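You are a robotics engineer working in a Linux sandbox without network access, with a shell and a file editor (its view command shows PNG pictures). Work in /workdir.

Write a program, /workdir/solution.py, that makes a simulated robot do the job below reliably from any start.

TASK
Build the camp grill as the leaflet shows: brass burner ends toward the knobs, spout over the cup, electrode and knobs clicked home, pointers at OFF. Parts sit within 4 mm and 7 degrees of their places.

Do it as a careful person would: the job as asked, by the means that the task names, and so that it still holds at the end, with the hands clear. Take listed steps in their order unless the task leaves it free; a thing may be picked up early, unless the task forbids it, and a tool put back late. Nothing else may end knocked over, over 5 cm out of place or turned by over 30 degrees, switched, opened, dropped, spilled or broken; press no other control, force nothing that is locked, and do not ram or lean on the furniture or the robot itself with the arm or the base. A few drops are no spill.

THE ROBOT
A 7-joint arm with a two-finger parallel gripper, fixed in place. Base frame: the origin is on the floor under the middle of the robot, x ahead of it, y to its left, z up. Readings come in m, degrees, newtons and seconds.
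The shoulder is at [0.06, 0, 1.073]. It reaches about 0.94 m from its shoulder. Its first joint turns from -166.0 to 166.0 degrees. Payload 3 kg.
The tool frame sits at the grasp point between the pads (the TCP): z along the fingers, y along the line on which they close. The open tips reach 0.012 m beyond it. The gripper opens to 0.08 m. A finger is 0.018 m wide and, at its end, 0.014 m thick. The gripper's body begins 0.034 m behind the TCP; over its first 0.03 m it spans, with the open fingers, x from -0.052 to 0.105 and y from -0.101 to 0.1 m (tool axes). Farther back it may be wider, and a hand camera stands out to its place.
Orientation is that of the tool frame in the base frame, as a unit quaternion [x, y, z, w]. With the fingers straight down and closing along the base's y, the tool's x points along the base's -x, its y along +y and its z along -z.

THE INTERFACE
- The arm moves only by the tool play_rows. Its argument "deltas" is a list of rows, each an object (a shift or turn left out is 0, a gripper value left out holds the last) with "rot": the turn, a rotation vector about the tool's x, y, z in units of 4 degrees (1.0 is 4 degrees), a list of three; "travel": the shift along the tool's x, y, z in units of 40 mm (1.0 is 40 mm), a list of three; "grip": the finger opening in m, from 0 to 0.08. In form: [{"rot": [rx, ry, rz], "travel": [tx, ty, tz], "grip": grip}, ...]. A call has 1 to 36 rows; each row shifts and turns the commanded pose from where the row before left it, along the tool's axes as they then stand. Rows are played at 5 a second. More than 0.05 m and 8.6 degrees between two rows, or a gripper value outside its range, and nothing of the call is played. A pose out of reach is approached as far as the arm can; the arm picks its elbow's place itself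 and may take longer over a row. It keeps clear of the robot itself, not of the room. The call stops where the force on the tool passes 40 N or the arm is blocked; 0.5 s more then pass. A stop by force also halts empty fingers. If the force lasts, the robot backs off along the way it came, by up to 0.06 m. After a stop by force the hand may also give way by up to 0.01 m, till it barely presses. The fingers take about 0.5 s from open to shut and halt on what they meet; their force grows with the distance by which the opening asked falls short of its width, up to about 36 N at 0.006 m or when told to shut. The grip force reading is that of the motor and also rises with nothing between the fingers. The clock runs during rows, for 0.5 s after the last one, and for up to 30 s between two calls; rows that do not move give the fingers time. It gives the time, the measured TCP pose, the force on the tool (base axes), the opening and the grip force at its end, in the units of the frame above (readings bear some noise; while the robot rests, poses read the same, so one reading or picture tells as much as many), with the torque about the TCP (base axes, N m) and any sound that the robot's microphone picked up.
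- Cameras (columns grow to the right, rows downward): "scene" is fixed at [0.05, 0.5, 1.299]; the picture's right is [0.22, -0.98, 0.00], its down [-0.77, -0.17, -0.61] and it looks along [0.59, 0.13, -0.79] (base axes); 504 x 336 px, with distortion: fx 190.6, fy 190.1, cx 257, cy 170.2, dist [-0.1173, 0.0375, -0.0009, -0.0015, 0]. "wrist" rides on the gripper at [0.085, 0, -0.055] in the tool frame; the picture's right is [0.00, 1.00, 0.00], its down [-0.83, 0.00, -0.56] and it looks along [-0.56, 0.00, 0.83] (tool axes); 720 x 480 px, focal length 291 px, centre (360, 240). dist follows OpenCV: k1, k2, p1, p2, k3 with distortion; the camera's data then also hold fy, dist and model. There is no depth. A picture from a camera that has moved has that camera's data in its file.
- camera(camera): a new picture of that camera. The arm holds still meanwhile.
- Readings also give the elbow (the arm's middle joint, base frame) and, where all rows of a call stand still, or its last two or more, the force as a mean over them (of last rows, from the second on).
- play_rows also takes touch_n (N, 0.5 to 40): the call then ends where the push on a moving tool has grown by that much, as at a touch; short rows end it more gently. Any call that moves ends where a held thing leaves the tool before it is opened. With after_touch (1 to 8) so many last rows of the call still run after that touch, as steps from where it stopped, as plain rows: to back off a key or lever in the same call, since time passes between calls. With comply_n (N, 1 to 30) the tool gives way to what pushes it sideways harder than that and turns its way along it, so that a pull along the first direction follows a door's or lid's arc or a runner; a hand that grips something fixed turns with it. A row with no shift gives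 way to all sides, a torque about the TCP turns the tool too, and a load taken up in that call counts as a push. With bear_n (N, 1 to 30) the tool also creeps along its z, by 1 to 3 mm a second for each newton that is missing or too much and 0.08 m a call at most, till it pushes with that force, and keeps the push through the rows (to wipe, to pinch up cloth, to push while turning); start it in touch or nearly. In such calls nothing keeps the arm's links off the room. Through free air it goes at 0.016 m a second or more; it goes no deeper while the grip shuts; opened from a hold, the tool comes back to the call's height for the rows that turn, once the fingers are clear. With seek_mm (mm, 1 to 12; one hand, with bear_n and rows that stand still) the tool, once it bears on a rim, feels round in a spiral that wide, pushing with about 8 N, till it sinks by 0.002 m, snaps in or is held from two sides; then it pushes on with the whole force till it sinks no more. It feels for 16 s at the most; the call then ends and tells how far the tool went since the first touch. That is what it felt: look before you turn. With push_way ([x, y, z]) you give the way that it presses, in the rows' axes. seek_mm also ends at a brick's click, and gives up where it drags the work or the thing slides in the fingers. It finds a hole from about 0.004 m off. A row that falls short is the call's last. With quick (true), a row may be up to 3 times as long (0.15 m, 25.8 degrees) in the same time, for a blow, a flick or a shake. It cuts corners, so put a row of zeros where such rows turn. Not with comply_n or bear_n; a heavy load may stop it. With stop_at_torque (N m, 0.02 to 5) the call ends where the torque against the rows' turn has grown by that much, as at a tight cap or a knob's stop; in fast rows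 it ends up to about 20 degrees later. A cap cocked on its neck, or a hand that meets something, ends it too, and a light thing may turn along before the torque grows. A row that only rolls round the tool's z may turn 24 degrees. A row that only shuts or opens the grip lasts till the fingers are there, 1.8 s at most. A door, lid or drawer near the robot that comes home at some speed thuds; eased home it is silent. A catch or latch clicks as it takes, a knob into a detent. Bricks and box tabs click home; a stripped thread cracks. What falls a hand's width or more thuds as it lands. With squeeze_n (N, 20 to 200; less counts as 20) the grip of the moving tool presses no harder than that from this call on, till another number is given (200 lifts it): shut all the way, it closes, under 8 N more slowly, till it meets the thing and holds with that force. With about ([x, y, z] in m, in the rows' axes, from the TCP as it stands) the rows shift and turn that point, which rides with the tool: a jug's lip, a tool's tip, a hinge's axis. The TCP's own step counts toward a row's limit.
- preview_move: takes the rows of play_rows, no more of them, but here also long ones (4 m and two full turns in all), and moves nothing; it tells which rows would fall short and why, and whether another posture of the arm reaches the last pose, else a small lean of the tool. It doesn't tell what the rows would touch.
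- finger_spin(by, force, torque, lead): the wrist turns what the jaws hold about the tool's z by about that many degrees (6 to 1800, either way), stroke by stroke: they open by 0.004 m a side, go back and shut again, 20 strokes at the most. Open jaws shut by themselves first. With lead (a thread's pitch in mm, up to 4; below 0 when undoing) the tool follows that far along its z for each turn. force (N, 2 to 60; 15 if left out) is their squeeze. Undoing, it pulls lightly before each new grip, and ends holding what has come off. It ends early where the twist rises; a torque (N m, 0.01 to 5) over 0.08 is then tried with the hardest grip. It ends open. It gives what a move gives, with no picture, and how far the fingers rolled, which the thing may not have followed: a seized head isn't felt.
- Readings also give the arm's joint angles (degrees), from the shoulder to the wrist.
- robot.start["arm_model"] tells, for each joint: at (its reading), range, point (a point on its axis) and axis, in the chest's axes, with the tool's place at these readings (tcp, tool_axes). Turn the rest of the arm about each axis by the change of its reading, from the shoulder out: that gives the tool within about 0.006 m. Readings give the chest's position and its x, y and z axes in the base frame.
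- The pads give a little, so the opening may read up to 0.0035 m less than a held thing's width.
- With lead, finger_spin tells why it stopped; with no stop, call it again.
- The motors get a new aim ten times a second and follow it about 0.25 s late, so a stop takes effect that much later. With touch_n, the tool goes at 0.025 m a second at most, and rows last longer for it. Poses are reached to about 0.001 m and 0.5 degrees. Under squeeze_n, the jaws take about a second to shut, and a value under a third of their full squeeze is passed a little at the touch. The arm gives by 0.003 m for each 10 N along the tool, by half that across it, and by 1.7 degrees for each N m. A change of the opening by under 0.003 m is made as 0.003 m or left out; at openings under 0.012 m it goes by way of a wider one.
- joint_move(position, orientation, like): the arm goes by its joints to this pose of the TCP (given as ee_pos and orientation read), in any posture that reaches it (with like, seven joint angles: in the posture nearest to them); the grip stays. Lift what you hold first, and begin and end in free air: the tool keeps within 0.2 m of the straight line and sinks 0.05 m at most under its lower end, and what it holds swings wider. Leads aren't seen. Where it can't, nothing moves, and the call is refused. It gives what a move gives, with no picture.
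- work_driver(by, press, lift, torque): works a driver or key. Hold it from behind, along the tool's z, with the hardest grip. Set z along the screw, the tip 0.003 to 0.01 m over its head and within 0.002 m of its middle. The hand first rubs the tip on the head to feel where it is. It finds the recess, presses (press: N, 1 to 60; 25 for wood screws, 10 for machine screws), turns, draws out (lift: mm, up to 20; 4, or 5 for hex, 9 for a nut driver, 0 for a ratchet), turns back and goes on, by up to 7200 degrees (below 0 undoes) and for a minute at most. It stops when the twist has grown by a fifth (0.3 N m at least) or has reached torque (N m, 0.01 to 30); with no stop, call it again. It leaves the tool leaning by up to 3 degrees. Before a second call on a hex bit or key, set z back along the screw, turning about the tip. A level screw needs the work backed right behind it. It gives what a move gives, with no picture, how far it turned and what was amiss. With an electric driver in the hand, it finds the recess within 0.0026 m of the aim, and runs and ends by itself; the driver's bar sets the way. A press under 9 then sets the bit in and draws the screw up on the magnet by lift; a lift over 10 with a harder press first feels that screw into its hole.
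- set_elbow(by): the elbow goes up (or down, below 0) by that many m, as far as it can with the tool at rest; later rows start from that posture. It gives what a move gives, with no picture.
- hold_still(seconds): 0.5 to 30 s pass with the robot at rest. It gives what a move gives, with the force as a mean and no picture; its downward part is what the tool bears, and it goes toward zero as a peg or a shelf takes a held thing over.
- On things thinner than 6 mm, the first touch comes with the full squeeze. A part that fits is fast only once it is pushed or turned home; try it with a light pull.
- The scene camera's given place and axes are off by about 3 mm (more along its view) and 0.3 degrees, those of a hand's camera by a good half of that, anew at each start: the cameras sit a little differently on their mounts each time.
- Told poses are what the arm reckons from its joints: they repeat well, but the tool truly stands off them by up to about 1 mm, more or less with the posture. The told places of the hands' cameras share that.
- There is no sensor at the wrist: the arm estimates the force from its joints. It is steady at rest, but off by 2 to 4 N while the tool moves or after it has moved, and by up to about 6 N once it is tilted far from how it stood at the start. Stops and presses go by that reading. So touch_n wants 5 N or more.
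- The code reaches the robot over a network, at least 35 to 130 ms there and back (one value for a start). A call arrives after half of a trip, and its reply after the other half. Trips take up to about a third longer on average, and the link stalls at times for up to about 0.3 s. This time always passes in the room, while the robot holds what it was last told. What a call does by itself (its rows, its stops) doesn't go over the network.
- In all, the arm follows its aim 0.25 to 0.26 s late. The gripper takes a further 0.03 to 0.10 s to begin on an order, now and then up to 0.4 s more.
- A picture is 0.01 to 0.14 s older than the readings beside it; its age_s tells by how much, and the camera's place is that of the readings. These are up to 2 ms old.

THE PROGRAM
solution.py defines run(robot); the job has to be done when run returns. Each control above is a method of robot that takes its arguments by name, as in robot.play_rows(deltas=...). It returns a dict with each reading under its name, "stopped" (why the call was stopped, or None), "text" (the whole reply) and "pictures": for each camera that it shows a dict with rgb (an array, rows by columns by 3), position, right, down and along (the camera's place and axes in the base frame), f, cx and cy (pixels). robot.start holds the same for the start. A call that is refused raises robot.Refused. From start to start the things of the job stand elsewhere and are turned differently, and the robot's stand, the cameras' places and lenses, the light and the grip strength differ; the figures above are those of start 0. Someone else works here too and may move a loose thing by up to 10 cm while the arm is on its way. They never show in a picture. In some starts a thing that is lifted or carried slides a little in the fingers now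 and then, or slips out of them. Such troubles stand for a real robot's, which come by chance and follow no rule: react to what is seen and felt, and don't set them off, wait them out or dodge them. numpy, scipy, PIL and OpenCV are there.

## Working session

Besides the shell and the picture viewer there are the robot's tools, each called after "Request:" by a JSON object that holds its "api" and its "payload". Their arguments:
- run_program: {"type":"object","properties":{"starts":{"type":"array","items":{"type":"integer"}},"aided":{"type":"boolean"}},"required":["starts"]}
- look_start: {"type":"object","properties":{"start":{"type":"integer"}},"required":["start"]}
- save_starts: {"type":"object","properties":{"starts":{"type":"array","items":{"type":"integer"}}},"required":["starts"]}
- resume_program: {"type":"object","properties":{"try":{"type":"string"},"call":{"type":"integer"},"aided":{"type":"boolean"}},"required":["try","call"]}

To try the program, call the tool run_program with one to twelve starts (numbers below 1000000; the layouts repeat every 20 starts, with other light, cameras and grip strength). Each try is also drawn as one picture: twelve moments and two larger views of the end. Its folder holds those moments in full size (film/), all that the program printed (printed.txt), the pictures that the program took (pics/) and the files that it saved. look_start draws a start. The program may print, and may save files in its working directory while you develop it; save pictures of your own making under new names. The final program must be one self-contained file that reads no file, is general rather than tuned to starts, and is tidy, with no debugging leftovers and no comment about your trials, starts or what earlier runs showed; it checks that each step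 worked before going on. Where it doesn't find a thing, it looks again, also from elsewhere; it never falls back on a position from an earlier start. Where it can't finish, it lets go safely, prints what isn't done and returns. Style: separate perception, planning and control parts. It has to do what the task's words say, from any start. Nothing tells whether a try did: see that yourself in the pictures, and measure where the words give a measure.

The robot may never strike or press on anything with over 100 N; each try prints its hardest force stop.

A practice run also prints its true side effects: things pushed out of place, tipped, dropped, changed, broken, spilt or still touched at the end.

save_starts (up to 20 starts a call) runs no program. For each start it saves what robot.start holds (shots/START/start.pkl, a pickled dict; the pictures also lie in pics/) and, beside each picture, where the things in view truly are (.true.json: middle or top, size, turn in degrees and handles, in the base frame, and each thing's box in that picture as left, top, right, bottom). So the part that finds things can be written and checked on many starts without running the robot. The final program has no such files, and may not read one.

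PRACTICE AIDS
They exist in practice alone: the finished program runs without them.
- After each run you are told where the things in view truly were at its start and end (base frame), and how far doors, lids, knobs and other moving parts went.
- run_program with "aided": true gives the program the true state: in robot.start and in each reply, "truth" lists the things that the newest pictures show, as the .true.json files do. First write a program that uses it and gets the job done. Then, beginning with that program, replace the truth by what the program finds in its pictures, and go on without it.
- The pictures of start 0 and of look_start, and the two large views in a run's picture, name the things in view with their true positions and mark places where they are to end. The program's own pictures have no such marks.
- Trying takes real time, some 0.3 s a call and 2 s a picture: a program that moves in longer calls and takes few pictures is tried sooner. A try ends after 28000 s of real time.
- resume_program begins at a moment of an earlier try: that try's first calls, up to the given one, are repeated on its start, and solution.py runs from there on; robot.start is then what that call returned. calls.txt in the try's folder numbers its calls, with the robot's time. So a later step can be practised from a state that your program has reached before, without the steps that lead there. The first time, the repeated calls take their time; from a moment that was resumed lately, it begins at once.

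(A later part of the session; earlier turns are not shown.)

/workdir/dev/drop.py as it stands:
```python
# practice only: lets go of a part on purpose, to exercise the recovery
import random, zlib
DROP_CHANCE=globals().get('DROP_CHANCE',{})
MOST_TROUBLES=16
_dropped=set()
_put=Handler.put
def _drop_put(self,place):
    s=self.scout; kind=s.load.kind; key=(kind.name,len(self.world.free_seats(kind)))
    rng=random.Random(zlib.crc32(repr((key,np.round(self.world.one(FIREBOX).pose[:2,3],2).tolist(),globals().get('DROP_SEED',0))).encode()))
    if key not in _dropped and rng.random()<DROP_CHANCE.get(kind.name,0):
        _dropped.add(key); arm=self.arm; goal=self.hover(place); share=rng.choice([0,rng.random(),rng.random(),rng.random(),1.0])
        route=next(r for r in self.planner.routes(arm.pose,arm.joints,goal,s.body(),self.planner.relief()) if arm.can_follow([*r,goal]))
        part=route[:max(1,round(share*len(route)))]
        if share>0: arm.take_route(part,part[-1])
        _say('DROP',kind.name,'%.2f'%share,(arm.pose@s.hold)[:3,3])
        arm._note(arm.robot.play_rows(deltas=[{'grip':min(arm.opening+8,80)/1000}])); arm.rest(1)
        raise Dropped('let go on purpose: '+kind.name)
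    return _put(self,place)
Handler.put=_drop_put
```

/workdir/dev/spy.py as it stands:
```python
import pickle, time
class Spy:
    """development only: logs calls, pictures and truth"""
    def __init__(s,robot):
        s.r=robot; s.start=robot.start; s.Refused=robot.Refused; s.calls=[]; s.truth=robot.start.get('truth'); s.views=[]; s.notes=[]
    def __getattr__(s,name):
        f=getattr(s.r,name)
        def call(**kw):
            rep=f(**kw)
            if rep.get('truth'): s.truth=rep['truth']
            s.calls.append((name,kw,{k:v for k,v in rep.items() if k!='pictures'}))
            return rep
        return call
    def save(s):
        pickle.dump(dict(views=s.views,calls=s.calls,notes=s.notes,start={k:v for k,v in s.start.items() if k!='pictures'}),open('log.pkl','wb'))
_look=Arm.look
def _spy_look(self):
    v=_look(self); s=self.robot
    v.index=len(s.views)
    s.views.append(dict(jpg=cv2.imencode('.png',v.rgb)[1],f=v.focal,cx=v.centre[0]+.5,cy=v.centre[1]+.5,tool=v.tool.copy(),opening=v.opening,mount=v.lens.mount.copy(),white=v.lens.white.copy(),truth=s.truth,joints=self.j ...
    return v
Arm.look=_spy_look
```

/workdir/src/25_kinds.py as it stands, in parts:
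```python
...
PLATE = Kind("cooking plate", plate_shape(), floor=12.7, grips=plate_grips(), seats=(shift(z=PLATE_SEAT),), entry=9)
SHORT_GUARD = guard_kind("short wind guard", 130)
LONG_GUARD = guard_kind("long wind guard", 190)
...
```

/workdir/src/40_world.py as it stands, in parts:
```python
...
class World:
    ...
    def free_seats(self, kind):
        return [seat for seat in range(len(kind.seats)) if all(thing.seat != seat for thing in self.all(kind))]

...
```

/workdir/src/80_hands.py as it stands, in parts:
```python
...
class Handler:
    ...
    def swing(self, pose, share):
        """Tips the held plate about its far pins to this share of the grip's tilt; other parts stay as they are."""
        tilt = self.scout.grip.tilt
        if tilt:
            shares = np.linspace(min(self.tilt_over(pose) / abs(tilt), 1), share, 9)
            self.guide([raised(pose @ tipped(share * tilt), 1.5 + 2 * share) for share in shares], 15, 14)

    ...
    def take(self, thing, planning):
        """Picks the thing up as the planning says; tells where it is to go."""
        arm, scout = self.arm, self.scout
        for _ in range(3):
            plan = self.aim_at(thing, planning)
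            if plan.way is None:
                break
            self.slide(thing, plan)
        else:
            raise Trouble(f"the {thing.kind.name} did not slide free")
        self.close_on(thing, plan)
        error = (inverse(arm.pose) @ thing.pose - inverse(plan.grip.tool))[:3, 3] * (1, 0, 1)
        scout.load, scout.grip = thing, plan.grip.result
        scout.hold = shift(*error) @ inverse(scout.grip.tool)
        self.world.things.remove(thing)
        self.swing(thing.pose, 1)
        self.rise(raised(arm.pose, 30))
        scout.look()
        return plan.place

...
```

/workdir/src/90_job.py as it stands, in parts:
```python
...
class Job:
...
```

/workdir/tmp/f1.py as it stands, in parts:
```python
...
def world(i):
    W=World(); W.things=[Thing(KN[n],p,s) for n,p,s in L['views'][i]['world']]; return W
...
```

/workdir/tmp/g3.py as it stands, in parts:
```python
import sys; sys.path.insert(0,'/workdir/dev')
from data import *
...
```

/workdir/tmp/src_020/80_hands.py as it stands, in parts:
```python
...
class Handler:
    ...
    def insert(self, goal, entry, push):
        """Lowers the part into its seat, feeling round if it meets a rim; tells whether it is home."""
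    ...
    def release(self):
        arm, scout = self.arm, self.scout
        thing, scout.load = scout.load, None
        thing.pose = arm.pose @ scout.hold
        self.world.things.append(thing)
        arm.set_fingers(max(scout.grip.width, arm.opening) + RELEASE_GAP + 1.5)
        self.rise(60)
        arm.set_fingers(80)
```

```bash
cd /workdir && python3 - <<'E'
import sys,re; sys.path.insert(0,'/workdir/dev'); from ed import sub
sub('80_hands.py','''        self.world.things.remove(thing)
        self.swing(thing.pose, 1)''','''        thing.pose = arm.pose @ scout.hold
        self.world.things.remove(thing)
        self.swing(thing.pose, 1)''')
E
cat > tmp/q_guards.py <<'E'
DROP_CHANCE={'long wind guard':1,'short wind guard':1}
Job.undone=lambda s:[k for k in (PLATE,LONG_GUARD,SHORT_GUARD) if s.world.free_seats(k)]
E
sed -i 's/\[:9\])/[:14])/' dev/trace.py
python3 dev/build.py dev/spy.py dev/trace.py tmp/q_guards.py dev/drop.py
```

```text
(no output)
```

Request:
{"api": "run_program", "payload": {"starts": [1,3], "aided": true}}

```text
start 1: the program ran to its end; ended at 827 s after 487 calls; force stops 0; side effects: none; picture: runs/024_start1/film.png
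truly, at the start (base frame, m): camp grill firebox middle [0.445, 0.368, 0.781], turned -47.0 degrees; burner tube middle [0.585, 0.062, 0.752], turned -45.0 degrees; flame shield middle [0.665, 0.141, 0.753], turned -45.0 degrees; burner tube middle [0.622, 0.098, 0.752], turned -45.0 degrees; flame shield middle [0.714, 0.191, 0.753], turned -45.0 degrees; long wind guard middle [0.323, 0.712, 0.778], turned -45.0 degrees; short wind guard middle [0.765, 0.27, 0.778], turned -45.0 degrees; short wind guard middle [0.767, 0.216, 0.778], turned -45.0 degrees; small grease cup middle [0.189, 0.455, 0.762], turned -45.0 degrees; small cooking plate middle [0.231, 0.619, 0.759], turned -45.0 degrees; camp grill knob middle [0.057, 0.587, 0.758], turned -45.0 degrees; camp grill knob middle [0.105, 0.56, 0.758], turned -39.0 degrees; white spark electrode middle [0.147, 0.521, 0.75], turned -145.0 degrees; burner tray middle [0.679, 0.156, 0.751], turned -45.0 degrees
truly, at the end (base frame, m): camp grill firebox middle [0.445, 0.368, 0.781], turned -47.0 degrees; flame shield middle [0.714, 0.191, 0.753], turned -45.0 degrees; long wind guard middle [0.323, 0.711, 0.778], turned -45.0 degrees; short wind guard middle [0.765, 0.27, 0.778], turned -45.0 degrees; short wind guard middle [0.767, 0.216, 0.778], turned -45.0 degrees; small grease cup middle [0.188, 0.454, 0.762], turned -45.0 degrees; small cooking plate middle [0.434, 0.395, 0.829], turned -47.0 degrees; camp grill knob middle [0.056, 0.587, 0.758], turned -45.0 degrees; camp grill knob middle [0.104, 0.56, 0.758], turned -39.0 degrees; white spark electrode middle [0.147, 0.521, 0.751], turned -145.0 degrees; camp grill plate tray middle [0.223, 0.611, 0.751], turned -45.0 degrees
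['let go on purpose: long wind guard', "the long wind guard can't be gripped where it lies", "the long wind guard can't be gripped where it lies", "the long wind guard can't be gripped where it lies", "the long wind guard can't be gripped where it lies", "the long wind guard can't be gripped where it lies", "the long wind guard can't be gripped where it lies", "the long wind guard can't be gripped where it lies", "the long wind guard can't be gripped where it lies", "the long wind guard can't be gripped where it lies", "the long wind guard can't be gripped where it lies", "the long wind guard can't be gripped where it lies", "the long wind guard can't be gripped where it lies", "the long wind guard can't be gripped where it lies"]

start 3: the program ran to its end; ended at 1085 s after 661 calls; force stops 0; side effects: none; picture: runs/024_start3/film.png
truly, at the start (base frame, m): camp grill firebox middle [0.456, 0.449, 0.781], turned 139.0 degrees; burner tube middle [0.586, 0.133, 0.752], turned -45.0 degrees; flame shield middle [0.665, 0.212, 0.753], turned -45.0 degrees; burner tube middle [0.622, 0.169, 0.752], turned -45.0 degrees; flame shield middle [0.714, 0.261, 0.753], turned -45.0 degrees; long wind guard middle [0.323, 0.783, 0.778], turned -45.0 degrees; short wind guard middle [0.765, 0.341, 0.778], turned -45.0 degrees; short wind guard middle [0.767, 0.286, 0.778], turned -45.0 degrees; small grease cup middle [0.189, 0.525, 0.762], turned -45.0 degrees; small cooking plate middle [0.231, 0.69, 0.759], turned -45.0 degrees; camp grill knob middle [0.057, 0.658, 0.758], turned -45.0 degrees; camp grill knob middle [0.102, 0.612, 0.758], turned -45.0 degrees; white spark electrode middle [0.141, 0.573, 0.768], turned -45.0 degrees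; camp grill plate tray middle [0.223, 0.682, 0.751], turned -45.0 degrees
truly, at the end (base frame, m): camp grill firebox middle [0.456, 0.449, 0.781], turned 139.0 degrees; burner tube middle [0.586, 0.133, 0.752], turned -45.0 degrees; flame shield middle [0.665, 0.212, 0.753], turned -45.0 degrees; burner tube middle [0.622, 0.169, 0.752], turned -45.0 degrees; flame shield middle [0.714, 0.261, 0.753], turned -45.0 degrees; long wind guard middle [0.592, 0.405, 0.845], turned -106.0 degrees; short wind guard middle [0.765, 0.341, 0.778], turned -45.0 degrees; short wind guard middle [0.767, 0.286, 0.778], turned -45.0 degrees; small grease cup middle [0.162, 0.492, 0.762], turned -44.0 degrees; small cooking plate middle [0.469, 0.423, 0.829], turned 138.0 degrees; camp grill knob middle [0.026, 0.62, 0.758], turned -44.0 degrees; camp grill knob middle [0.073, 0.576, 0.758], turned -44.0 degrees; white spark electrode middle [0.108, 0.532, 0.768], turned -44.0 degrees; camp grill leaflet middle [0.744, 0.607, 0.873], turned -37.0 degrees; camp grill plate tray middle [0.188, 0.642, 0.751], turned -44.0 degrees
['the fingers met something beside the cooking plate', 'the fingers missed the cooking plate', 'the fingers met something beside the cooking plate', 'let go on purpose: long wind guard', 'long wind guard set down on the way', 'the arm found no way', 'the arm found no way', 'the arm found no way', 'the arm found no way', 'the arm found no way', 'the arm found no way', 'the arm found no way', 'the arm found no way', 'the arm found no way']
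```

```bash
cd /workdir; cat > dev/tr.sh <<'E'
#!/bin/bash
# tr.sh RUN FROM TO : condensed trace
awk -F'[][|]' -v a=$2 -v b=$3 '$2>=a && $2<=b' /workdir/runs/$1*/trace.txt | grep -v "${4:-refit\|\] q \|sink [0-9]\|hold 0.[789]}" | sed 's/stopped in row.*/STOP/; s/array//g; s/  */ /g' | cut -c1-${W:-210} | awk '{k=substr($0,index($0," "))} k!=p{print} {p=k}'
E
chmod +x dev/tr.sh; dev/tr.sh 024_start1 55 125 'xx'| grep -v 'refit \(burner\|flame\|knob\|elec\|leaf\|grease\|short\|cooking\|plate\)' | tail -22; echo; dev/tr.sh 024_start3 30 290 | head -60
```

```text
[56|v12] hold 0.78 [0. 0. 0. 0. 0. 0.] o3.9 F [ -0.2 -0.2 -10.4]
[61|v13] hold 0.78 [0. 0. 0. 0. 0. 0.] o3.9 F [ 1.1 0.6 -7.2]
[63|v13] sink 19 err [-0.4 0.4 19.3] [ 0.1 -0.2 0.1] F [ 0.6 1.3 -6.7] None
[64|v13] swing 0 40 [ 0.2 -0. 1.5 -0.1 -0. -0.2] o3.9 F [ 0.2 0.2 -3.8] None
[65|v13] sink -4 err [0.1 0.2 0.8] [0. 0.2 0.2] F [ 1.9 0. -4.6] STOP
[83|v17] refit firebox 0.76 [ 0.1 0.7 -0.5 -0. -0.1 -0.2] z739.5
[83|v17] refit long wind guard 0.60 [-2. 1.2 0. 0. -0. -0.2] z743.7
[83|v17] >> cooking plate in place
[83|v17] seat cooking plate [-0. -0.5 0.7]
[83|v17] plan long wind guard ('0.2 o16.8 w2.8', ([ 0., 0., 61.]), 'h135', 'p12', None, ('firebox', 0, 0))
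[88|v18] refit long wind guard 0.88 [ 0.7 -0.7 -0. 0. -0. 0.2] z743.7
[88|v18] plan long wind guard ('0.2 o16.8 w2.8', ([ 0., 0., 61.]), 'h135', 'p12', None, ('firebox', 0, 0))
[92|v19] refit long wind guard 0.85 [-0.2 0.1 -0.1 0. 0. -0.1] z743.6
[92|v19] plan long wind guard ('0.2 o16.8 w2.8', ([ 0., 0., 61.]), 'h135', 'p12', None, ('firebox', 0, 0))
[95|v19] sink 6 err [-0.8 -0.4 5.1] [-0.1 -0.1 0.3] F [0.2 0.4 0.2] None
[97|v19] sink 0 err [-0.3 0. -0.6] [0.1 0.3 0.3] F [ 0.7 -0.1 -2.6] None
[99|v19] closed o2.1 F [ 1.1 0.4 -2.5]
[102|v20] hold 0.76 [-0.2 0.1 -0.4 -0. -0.2 -0. ] o2.1 F [-0.7 2.3 -4. ]
[103|v20] DROP long wind guard 0.00 [322.6 711.6 774.2]
[105|v20] >> let go on purpose: long wind guard
[105|v20] RECOVER let go on purpose: long wind guard None [322.5 711.6 834.3] None
[122|v23] stray long wind guard [('0.56', ([315.6, 728. , 778.3]), '135 168'), ('0.55', ([336.2, 724.1, 783.5]), '-45 34'), ('0.39', ([294.4, 714.1, 779.4]), '-45 145')] TRUE [([0.323, 0.711, 0.778], -45.0, 0),

[39|v9] plan cooking plate ('1.1 o18.0 w4.0', ([ 0., 86., 26.]), 'h135', 'p0', None, ('firebox', 0, 0))
[51|v11] sink -4 err [ 0.2 -0.5 16.8] [-0.1 -0.2 0.2] F [-1.8 -0.8 2.2] STOP
[51|v11] >> the fingers met something beside the cooking plate
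[51|v11] RECOVER the fingers met something beside the cooking plate None [296.9 756.2 786.5] STOP
[68|v14] moved plate tray False [224.8 684.9 740.1]
[68|v14] stray grease cup [('0.59', ([321.9, 713.2, 793.1]), '-45 92'), ('0.58', ([258.9, 775.9, 794.4]), '-44 91'), ('0.51', ([266.9, 816.6, 792.1]), '-45 85')] TRUE [([0.172, 0.507, 0.762], -45.0, 0)]
[68|v14] stray long wind guard [('0.56', ([182.8, 583.3, 789. ]), '130 20'), ('0.46', ([154.5, 727.4, 802.1]), '-135 147'), ('0.41', ([295.7, 782. , 778.1]), '137 164')] TRUE [([0.302, 0.761, 0.778], -45.0, 0),
[94|v20] plan cooking plate ('1.3 o18.0 w4.0', ([ 0., 86., 26.]), 'h135', 'p0', None, ('firebox', 0, 0))
[106|v22] sink -4 err [ 0.2 0. -1.1] [0. 0. 0.2] F [-0.8 0.7 1.1] STOP
[109|v22] >> the fingers missed the cooking plate
[109|v22] RECOVER the fingers missed the cooking plate None [158.1 618.2 769.5] None
[125|v25] stray electrode [('0.82', ([119.9, 551.7, 769.5]), '-72 1'), ('0.45', ([178.7, 457.8, 756.7]), '2 155'), ('0.43', ([ 95. , 527. , 749.3]), '-144 52')] TRUE [([0.12, 0.551, 0.768], -45.0, 0)]
[125|v25] stray grease cup [('0.58', ([146.2, 481.3, 757.9]), '135 86'), ('0.40', ([315.2, 730.3, 791.3]), '-45 13'), ('0.27', ([172.7, 509.8, 777.1]), '136 88')] TRUE [([0.172, 0.507, 0.762], -45.0, 0)]
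[125|v25] stray knob [('0.30', ([ 18.4, 628.7, 758.6]), '137 85'), ('0.30', ([ 80.4, 590.6, 769.6]), '120 137'), ('0.30', ([ 63.6, 584.6, 757.1]), '-40 90')] TRUE [([0.038, 0.638, 0.758], -45.0, 0), ([0.084, 0.
[149|v31] stray long wind guard [('0.57', ([106.1, 564.9, 813. ]), '-46 149'), ('0.47', ([ 31.1, 605. , 771.3]), '-45 151'), ('0.43', ([324.8, 548.4, 767.4]), '49 0')] TRUE [([0.302, 0.761, 0.778], -45.0, 0), (
[197|v43] stray knob [('0.42', ([ 15.5, 639.6, 747.2]), '104 79'), ('0.33', ([367.9, 39. , 758.8]), '135 177'), ('0.33', ([276.5, 233.4, 767.8]), '136 128')] TRUE [([0.038, 0.638, 0.758], -45.0, 0), ([0.084, 0.
[222|v49] stray long wind guard [('0.73', ([ 68.3, 566.7, 803.1]), '-45 165'), ('0.67', ([ -5.7, 632. , 778.1]), '135 14'), ('0.54', ([-29.4, 777.1, 766.2]), '38 45')] TRUE [([0.302, 0.761, 0.778], -45.0, 0), (
[222|v49] plan cooking plate ('0.9 o18.0 w4.0', ([ 20., -86., 26.]), 'h135', 'p0', None, ('firebox', 0, 0))
[233|v51] sink -4 err [ 0.4 -0. 16.9] [-0.3 -0.2 0.2] F [0.8 0.5 1.8] STOP
[233|v51] >> the fingers met something beside the cooking plate
[233|v51] RECOVER the fingers met something beside the cooking plate None [265.6 753. 786.4] STOP
[250|v54] moved plate tray True [185.4 640.1 739.7]
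[250|v54] stray knob [('0.24', ([129.1, 625. , 758.3]), '132 96'), ('0.22', ([186.6, 779.4, 756.6]), '-136 139'), ('0.22', ([306.4, 583.2, 766.3]), '40 92')] TRUE [([0.026, 0.621, 0.758], -44.0, 0), ([0.073, 0.
[274|v60] stray cooking plate [('0.47', ([199.9, 660.7, 759.5]), '-43 1')] TRUE [([0.202, 0.658, 0.759], -45.0, 0)]
```

```bash
cd /workdir && ls && wc -l src/* dev/*.py && cat src/90_job.py
```

```text
dev
pics
runs
shots
solution.py
src
start0
tmp
    17 src/00_head.py
   214 src/10_geometry.py
   237 src/20_models.py
   168 src/25_kinds.py
    67 src/27_relief.py
   229 src/30_fit.py
   200 src/35_search.py
   207 src/40_world.py
    72 src/50_kinematics.py
   319 src/60_planner.py
    96 src/70_arm.py
   168 src/75_scout.py
   181 src/80_hands.py
   110 src/90_job.py
    82 dev/base.py
     4 dev/build.py
    10 dev/calls.py
    40 dev/data.py
    19 dev/drop.py
    13 dev/e1.py
    27 dev/e2.py
    30 dev/e3.py
    16 dev/e4.py
     3 dev/ed.py
    11 dev/lib.py
    19 dev/lm.py
    21 dev/logs.py
    19 dev/mkstate.py
    13 dev/mm.py
    19 dev/ov.py
    30 dev/rect.py
     9 dev/slips.py
    22 dev/spy.py
    12 dev/state.py
    76 dev/tools.py
    49 dev/trace.py
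    36 dev/x1.py
  2865 total
# ----------------------------------------------------------------------------
# The job
# ----------------------------------------------------------------------------

MOST_MOVES, MOST_TROUBLES = 36, 14


class Job:
    def __init__(self, robot):
        self.arm, self.world = Arm(robot), World()
        self.planner = Planner(self.arm.kinematics, self.world)
        self.scout = Scout(self.arm, self.world, self.planner)
        self.handler = Handler(self.scout)
        self.failures = (Trouble, robot.Refused)
        self.moves = 0

    def next_part(self, kind):
        """A loose part of the kind: one that lies in the grill's way, or else the easiest."""
        if not self.world.loose(kind):
            raise Trouble(f"no {kind.name} was found")
        on_grill = self.world.lying_on(self.world.one(FIREBOX))
        return min(self.world.loose(kind), key=lambda thing: (thing not in on_grill, cost_of(self.planner.seating(thing))))

    def advance(self, thing):
        """Takes a part to its seat or to a stopover, or clears the way to it."""
        hindrance = None
        if not is_roomy(self.planner.seating(thing)):
            self.scout.take_stock(self.scout.look_round(thing.middle, 160, (-45, 45)))
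            if thing not in self.world.things:
                raise Amiss(thing)
            hindrance = self.planner.hindrance(thing)
        if hindrance:
            self.move(hindrance, self.planner.setting_down)
        else:
            self.move(thing, self.planner.best_plan)

    def move(self, thing, planning):
        """Takes a part to where the planning says, and checks the outcome."""
        world = self.world
        self.moves += 1
        place = self.handler.take(thing, planning)
        self.handler.put(place)
        views = [self.scout.look()]
        world.refresh(world.base_of(place.host), views)
        thing.seat = place.seat
        if not world.as_noted(thing, views):
            raise Amiss(thing)
        if thing.kind is PLATE:
            self.inspect()
        print(f"{thing.kind.name} {'set down on the way' if thing.seat is None else 'in place'}")

    def empty_hand(self):
        if self.scout.load:
            self.handler.put_back()
        else:
            self.handler.withdraw(self.arm.opening + 4)

    def recover(self, trouble):
        """Empties the hand, gets clear and finds out anew how things stand."""
        point = trouble.thing.middle if isinstance(trouble, Amiss) else np.array([*self.arm.pose[:2, 3], TABLE_TOP + 20])
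        self.empty_hand()
        self.scout.track_down(point)

    def undone(self):
        return [kind for kind in ORDER if self.world.free_seats(kind)]

    def inspect(self):
        """Looks the grill over from three sides; parts that don't sit right are loose again."""
        self.scout.take_stock(self.scout.look_round(self.world.one(FIREBOX).middle, 230, (-70, 70, 0)))

    def build(self):
        """Works through the leaflet's steps; tells whether all are done."""
        trouble = None
        for _ in range(MOST_TROUBLES):
            try:
                if not self.world.all(FIREBOX):
                    self.scout.get_bearings()
                elif trouble:
                    self.recover(trouble)
                while self.undone():
                    if self.moves == MOST_MOVES:
                        return False
                    self.advance(self.next_part(self.undone()[0]))
                self.inspect()
                if self.undone():
                    raise Trouble(f"the {self.undone()[0].name} is out of place")
                return True
            except self.failures as error:
                print(error)
                trouble = error
                if isinstance(error, Dropped):
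                    self.scout.load = None
        return False

    def give_up(self):
        """Sets down what is held and takes the hand away."""
        try:
            if self.world.all(FIREBOX):
                self.empty_hand()
        except self.failures as error:
            print(error)
        print("not done:", ", ".join(kind.name for kind in self.undone()) or "the last check")


def run(robot):
    job = Job(robot)
    if job.build():
        print("the grill is built")
    else:
        job.give_up()
```

```bash
cd /workdir && cat src/40_world.py
```

```text
# ----------------------------------------------------------------------------
# Perception: what stands where
# ----------------------------------------------------------------------------

SURELY_FOUND, FOUND, STILL_THERE, WORTH_A_LOOK = 0.58, 0.45, 0.38, 0.22
HELD_FAST, SLID = (0.3, 0.2, 0.4, 0.15, 0.15, 0.2), (0.7, 0.3, 1.0, 0.3, 1.0, 0.3)
UNMOVED, STANDING = (0.3, 0.3, 0.1, 0.02, 0.02, 0.05), (5, 5, 0.3, 0.05, 0.05, 4)
ASKEW, FALLEN = (5, 5, 3, 3, 3, 4), (6, 6, 6, 8, 8, 8)
ROUND_ABOUT = np.vstack([ring_points(np.zeros(3), UP, radius, count)[0] for radius, count in ((7, 6), (14, 10))])
WORK_AREA = (400.0, 380.0), 620.0
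CLIPPED_IN = {LONG_GUARD: (PLATE_TRAY, GUARD_CLIPS[190]), SHORT_GUARD: (BURNER_TRAY, GUARD_CLIPS[130])}
PACKED_IN = {PLATE: PLATE_TRAY, CUP: PLATE_TRAY, KNOB: PLATE_TRAY, ELECTRODE: PLATE_TRAY,
             SHIELD: BURNER_TRAY, BURNER: BURNER_TRAY}


@dataclass(eq=False)
class Thing:
    kind: Kind
    pose: np.ndarray
    seat: int = None            # the number of the kind's seat, once it is in place
    support: float = 0.0

    @property
    def middle(self):
        return apply(self.pose, self.kind.shape.middle)


class World:
    """The things on the table, as last seen."""

    def __init__(self):
        self.things = []

    def all(self, kind):
        return [thing for thing in self.things if thing.kind is kind]

    def one(self, kind):
        return next(iter(self.all(kind)), None)

    def loose(self, kind):
        return [thing for thing in self.all(kind) if thing.seat is None]

    def free_seats(self, kind):
        return [seat for seat in range(len(kind.seats)) if all(thing.seat != seat for thing in self.all(kind))]

    def others(self, *left_out):
        return [(thing.kind.shape, thing.pose) for thing in self.things if thing not in left_out]

    def seat_pose(self, kind, seat):
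        return self.one(FIREBOX).pose @ kind.seats[seat]

    def seated_in(self, thing):
        return [part for part in self.things if part.seat is not None and thing.kind is FIREBOX]

    def base_of(self, thing):
        return thing if thing.seat is None else self.one(FIREBOX)

    def lying_on(self, thing):
        """The loose parts whose middles are over the firebox, a tray or the plate."""
        if thing.kind is not FIREBOX and not thing.kind.floor:
            return []
        low, high = thing.kind.shape.hull.min(0), thing.kind.shape.hull.max(0) + (0, 0, 100)
        middles = {part: apply(inverse(thing.pose), part.middle) for part in self.things
                   if part.kind.grips and part.seat is None and part is not thing}
        return [part for part, middle in middles.items() if ((middle > low) & (middle < high)).all()]

    def place(self, thing, pose):
        """Notes a thing's new pose; the parts in it go along, and those on it if it has truly moved."""
        for part in self.seated_in(thing) + self.lying_on(thing) * int(gap(pose, thing.pose)[0] > 2.5):
            part.pose = pose @ inverse(thing.pose) @ part.pose
        thing.pose = pose

    def scene(self, thing, marked=(PLATE,)):
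        """The thing's shape, and what else there is. The firebox is one body with the parts in it."""
        parts, shape = self.seated_in(thing), Shape(4)
        for part in [thing, *parts]:
            shape.attach(part.kind.shape, inverse(thing.pose) @ part.pose, part is thing or part.kind in marked)
        return shape, self.others(thing, *parts)

    def refit(self, thing, views, reach=8):
        """Fits a thing anew near where it was last seen; tells whether it is there."""
        def fitted(guess, slack, doubt):
            pose = fit_pose(views, shape, guess, slack, (reach, (reach + 3) / 2, 3, 2, 2), others)
            return support(views, shape, pose, others, 0.75) - doubt, pose

        (shape, others), is_part = self.scene(thing), bool(thing.kind.grips)
        guesses = [(thing.pose, 0.0)]
        if is_part and thing.kind.span > 180 and thing.seat is None:
            guesses.append((half_turned(shape, thing.pose), 0.02))
        slacks = [(STANDING, 0.0), (ASKEW, 0.12)] if is_part else [(UNMOVED, 0.0), (STANDING, 0.06)]
        found = [fitted(guess, slack, doubt + handicap) for (guess, handicap), (slack, doubt) in product(guesses, slacks)]
        if max(quality for quality, _ in found) < SURELY_FOUND and reach > 4:
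            found += [fitted(shift(*offset) @ thing.pose, STANDING, 0.1) for offset in ROUND_ABOUT]
            found += [fitted(raised(thing.pose, height), ASKEW, 0.12) for height in (-12, -6, 6, 12) if is_part]
        thing.support, pose = max(found, key=lambda entry: entry[0])
        if thing.support > STILL_THERE:
            self.place(thing, pose)
            if len(views) > 1 and any(part.kind is PLATE for part in self.seated_in(thing)):
                self._fit_under_plate(thing, views)
        return thing.support > STILL_THERE

    def refresh(self, thing, views):
        """Takes out a small error in a thing's pose, if the views show enough of it."""
        if self.in_view(thing, views):
            self.refit(thing, views, 4)

    def _fit_under_plate(self, firebox, views):
        """The plate has play on its posts; views from several sides tell where the firebox itself is."""
        (shape, others), plate = self.scene(firebox, ()), self.one(PLATE)
        poses = [fit_pose(views, shape, firebox.pose @ shift(x, y), UNMOVED, (3, 2, 2), others, anchor=firebox.pose)
                 for x, y in grid_of((0, -2, 2), (0, -2, 2))]
        plate_pose = plate.pose
        self.place(firebox, max(poses, key=lambda pose: edge_support(views, shape, pose, others)[0]
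                                - 0.02 * gap(pose, firebox.pose)[0]))
        plate.pose = plate_pose

    def add(self, kind, found):
        for quality, pose in found:
            if quality > FOUND and len(self.all(kind)) < kind.count:
                if not any(overlap(kind.shape, thing.pose, pose) for thing in self.all(kind)):
                    self.things.append(Thing(kind, pose))

    def find_furnishings(self, views):
        """Finds the firebox, the leaflet and the two trays, whose closed ends face away from the robot."""
        overview = Overview(views, *WORK_AREA, 4.0)
        for kind in (FIREBOX, LEAFLET):
            if not self.all(kind):
                self.add(kind, candidates(overview, kind, [shift(z=TABLE_TOP)], self.others(), 4))
        kinds = [kind for kind in (PLATE_TRAY, BURNER_TRAY) if not self.all(kind)]
        options = [candidates(overview, kind, [shift(z=TABLE_TOP)], self.others(), 4) for kind in kinds]
        choices = [choice for choice in product(*options)
                   if len(choice) < 2 or not overlap(PLATE_TRAY.shape, choice[0][1], choice[1][1])]
        best = max(choices, key=lambda choice: sum(quality for quality, _ in choice), default=())
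        for kind, (quality, pose) in zip(kinds, best):
            self.add(kind, [(quality + 0.1, pose if pose[:2, 1] @ pose[:2, 3] > 0 else pose @ turn(z=180))])

    def find_parts(self, views):
        """Looks for the parts that are missing, in and round the trays they are packed in."""
        for kind, (tray, clips) in CLIPPED_IN.items():
            if self.all(tray) and len(self.all(kind)) < kind.count:
                guesses = [self.one(tray).pose @ shift(x, y, TRAY_FLOOR) for x, y in clips]
                self.add(kind, ranked(views, kind, guesses, self.others()))
        overviews = {tray: Overview(views, self.one(tray).pose[:3, 3], 300, 2.0)
                     for tray in (PLATE_TRAY, BURNER_TRAY) if self.all(tray)}
        for kind, tray in PACKED_IN.items():
            if tray in overviews and len(self.all(kind)) < kind.count:
                rests = [raised(rest, TABLE_TOP + TRAY_FLOOR) for rest in kind.packed]
                self.add(kind, candidates(overviews[tray], kind, rests, self.others()))

    def missing(self):
        return [kind for kind in ORDER if len(self.all(kind)) < kind.count]

    def in_view(self, thing, views):
        shape, others = self.scene(thing)
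        return edge_support(views, shape, thing.pose, others)[1] > min(len(shape.points) / 2, 150)

    def find_moved(self, thing, views):
        """Looks for the firebox, a tray or the leaflet round where it stood; tells whether it was found."""
        shape, others = self.scene(thing)
        found = candidates(Overview(views, thing.pose[:3, 3], 360, 3.0), replace(thing.kind, shape=shape),
                           [shift(z=TABLE_TOP)], others if thing.kind is FIREBOX else [])
        found = [(quality, pose) for quality, pose in found if gap(pose, thing.pose)[0] < 160 and quality > STILL_THERE]
        if found:
            pose = found[0][1]
            self.place(thing, pose @ turn(z=180 * (thing.kind.span == 180 and gap(pose, thing.pose)[1] > 90)))
        return bool(found)

    def strays(self, kind, views, centre, half_width):
        """Where a part may be that has fallen any way up on whatever is near: (support, pose), best first."""
        others, long = self.others(), np.ptp(kind.shape.hull, axis=0).max() > 100
        overview = Overview([unexplained(view, others) for view in views], centre, half_width, 4.0 if long else 2.5)
        relief = Relief(others, 0)
        found = [entry for rest in (*kind.rests, *kind.leans) for entry in overview.fallen_poses(
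            kind.shape, rest, 360, relief, long and any(rest is known for known in kind.rests), 6)]
        return self.judge(kind, views, [pose for _, pose in sorted(found, key=lambda entry: -entry[0])[:50]])

    def judge(self, kind, views, guesses):
        """Fits guesses at a fallen part to the edges that no known thing accounts for."""
        others = self.others()
        return ranked([unexplained(view, others) for view in views], kind, guesses, others, 6, FALLEN)

    def as_noted(self, thing, views):
        return self.refit(thing, views) and self.sits_well(thing)

    def sits_well(self, thing):
        """Whether a part that was seated is still near enough to its seat."""
        if thing.seat is None:
            return True
        shape, seat = thing.kind.shape, self.seat_pose(thing.kind, thing.seat)
        angle = min(gap(thing.pose, pose)[1] for pose in turned_alike(thing.kind, seat, 2))
        return np.linalg.norm(thing.middle - apply(seat, shape.middle)) < 3.5 and angle < 6


def find_in_hand(view, shape, expected):
    """How well the picture bears out a held thing, and its pose in the tool frame; it may have slid."""
    def fitted(guess, slack, doubt):
        pose = fit_pose([view], shape, view.tool @ guess, slack, (4, 4, 3, 2, 2), pivot=view.tool)
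        return support([view], shape, pose, colourless=0.75) - doubt, inverse(view.tool) @ pose

    down = -view.tool[2, :3] * (1, 0, 1)
    slides = [*(shift(*way * down) for way in (-2, 0, 2, 4, 6, 9, 12)), *(shift(way) for way in (-3, -1.5, 1.5, 3)),
              *(turn(y=angle) for angle in (-8, -4, 4, 8))]
    found = [fitted(expected, HELD_FAST, 0.0), *(fitted(slide @ expected, SLID, 0.1) for slide in slides)]
    if max(quality for quality, _ in found) < SURELY_FOUND:
        found += [fitted(shift(x, 0, z) @ turn(y=angle) @ expected, SLID, 0.15)
                  for x, z, angle in grid_of(np.arange(-10, 11, 2.5), (-3, 0, 3, 6), (-12, 0, 12))]
    return max(found, key=lambda entry: entry[0])
```

```bash
cd /workdir && cat src/75_scout.py
```

```text
# ----------------------------------------------------------------------------
# Control: travelling and looking
# ----------------------------------------------------------------------------

SHOULDER = np.array([60.0, 0.0, 0.0])
SURVEY_SPOTS = ((12, 400), (12, 570), (45, 570), (78, 570), (78, 400), (45, 400))    # bearing, range
SURVEY_HEIGHT = 1080.0


def camera_at(position, heading, pitch):
    """The tool pose that has the camera at this position."""
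    return shift(*position) @ tool_down(heading, pitch) @ shift(*-NOMINAL_MOUNT[:3, 3])


def bearing(angle):
    return turn(z=angle)[:3, 0]


class Amiss(Trouble):
    """A trouble that calls for a new look at a certain thing."""

    def __init__(self, thing, how="is not where it should be"):
        super().__init__(f"the {thing.kind.name} {how}")
        self.thing = thing


class Scout:
    """Takes the tool and its load through free air, and keeps the world up to date."""

    def __init__(self, arm, world, planner):
        self.arm, self.world, self.planner = arm, world, planner
        self.load, self.hold = None, None       # the held thing and its pose in the tool frame
        self.grip = None                        # how it was taken

    def body(self):
        return self.planner.body(self.arm.opening, self.load and (self.load.kind.shape, self.hold))

    def travel(self, goal):
        """Goes to the goal; an empty arm that has wound itself up is first unwound high over the table."""
        if abs(self.arm.joints[2]) > 75 and not self.load:
            self._go(camera_at(SHOULDER + 500 * bearing(45) + 1220 * UP, 45, 0))
            with suppress(self.arm.robot.Refused):
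                self.arm.take_usual_posture()
        self._go(goal)

    def _go(self, goal):
        arm = self.arm
        if max(gap(arm.pose, goal)) < 4:
            return
        for route in self.planner.routes(arm.pose, arm.joints, goal, self.body(), self.planner.relief()):
            if arm.can_follow([*route, goal]):
                if not arm.take_route(route, goal) or gap(arm.pose, goal)[0] > 10:
                    raise Trouble("the arm was stopped on its way")
                if abs(arm.joints[2]) > 20:
                    arm.raise_elbow()
                return
        raise Trouble("the arm found no way")

    def look(self):
        """A picture; it also tells how a load now sits in the fingers, save the plate, which shows too little."""
        view = self.arm.look()
        if self.load and not self.grip.tilt:
            self.load.support, hold = find_in_hand(view, self.load.kind.shape, self.hold)
            self.hold = hold if self.load.support > 0.3 else self.hold
        if self.load:
            view.riders.append((self.load.kind.shape, self.hold))
        return view

    def survey(self):
        """Pictures of the whole table from above."""
        views = []
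        for angle, distance in SURVEY_SPOTS:
            pose = camera_at(SHOULDER + distance * bearing(angle) + SURVEY_HEIGHT * UP, angle, -15)
            if self.world.all(FIREBOX):
                self.travel(pose)
            elif not self.arm.move(pose, 35):
                raise Trouble("the arm was stopped on its way")
            views.append(self.look())
        return views

    def get_bearings(self):
        """Finds all things for the first time, and the camera's true place with the firebox's help."""
        arm, world = self.arm, self.world
        arm.set_fingers(80)
        arm.move(raised(arm.pose, max(0, 1050 - arm.pose[2, 3])))
        views = self.survey()
        table = [SHOULDER + distance * bearing(angle) + TABLE_TOP * UP
                 for angle, distance in grid_of(np.arange(5, 85, 1.5), np.arange(400, 750, 15))]
        arm.lens.white = table_white(views, np.array(table))
        world.find_furnishings(views)
        if not world.all(FIREBOX):
            raise Trouble("the firebox was not found")
        firebox = world.one(FIREBOX)
        close = []
        for heading in (215, 135, 45, -45):
            self.travel(camera_at(firebox.middle - 70 * bearing(heading) + 215 * UP, heading, -12))
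            close.append(self.look())
        firebox.pose = calibrate([views[2], views[5], *close], FIREBOX.shape, firebox.pose)
        for thing in world.things:
            if thing is not firebox:
                thing.pose = fit_pose(views, thing.kind.shape, thing.pose, RESTING, others=world.others(thing))
        world.find_parts(views)

    def look_round(self, point, distance, turns):
        """Pictures of a point from several sides."""
        views, heading = [], np.degrees(np.arctan2(point[1], point[0] - SHOULDER[0]))
        for angle in turns:
            pose = self.planner.viewpoint(point, distance, heading + angle, self.body())
            if pose is not None:
                self.travel(pose)
                views.append(self.look())
        return views

    def confirm(self, thing, views):
        if not self.world.refit(thing, views):
            raise Amiss(thing)

    def follow(self, host):
        """Checks that a thing is where it was, and looks for it if it is not; tells whether it was."""
        views = [self.look()]
        if not self.world.in_view(host, views) or self.world.refit(host, views):
            return True
        self.arm.move(raised(self.arm.pose, 60))
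        if host.kind.grips or not self.world.find_moved(host, [*views, self.look()]):
            raise Amiss(host)
        return False

    def take_stock(self, views):
        """Checks all that the views show, and looks closer at what seems amiss.

        A part that is gone is forgotten, and one that is off its seat is loose again.
        """
        world = self.world
        for thing in sorted(world.things, key=lambda thing: bool(thing.kind.grips)):
            if not world.in_view(thing, views) or world.as_noted(thing, views):
                continue
            if not thing.kind.grips:
                world.find_moved(thing, views)
                continue
            close = self.look_round(thing.middle, 150, (-45, 45)) if thing.seat is not None else views
            if thing.seat is not None:
                world.refresh(world.one(FIREBOX), close)
            if not world.refit(thing, close):
                world.things.remove(thing)
            elif not world.sits_well(thing):
                thing.seat = None

    def search(self, views, centre, half_width):
        """Looks for the missing parts in the views; a doubtful find is looked at from close by."""
        world = self.world
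        for kind in world.missing():
            for quality, pose in world.strays(kind, views, centre, half_width)[:3]:
                if kind in world.missing() and quality > WORTH_A_LOOK:
                    close = [] if quality > SURELY_FOUND else self.look_round(apply(pose, kind.shape.middle), 150, (-45, 45))
                    world.add(kind, world.judge(kind, [*close, *views], [pose]))

    def track_down(self, point):
        """Brings the world up to date round a point, and over the whole table if a part is still missing."""
        world = self.world
        views = self.look_round(point, 220, (0, -75, 75))
        self.take_stock(views)
        self.search(views, point, 200)
        if world.missing():
            views = self.survey()
            self.take_stock(views)
            world.find_furnishings(views)
            world.find_parts(views)
            self.search(views, WORK_AREA[0], 500)
```

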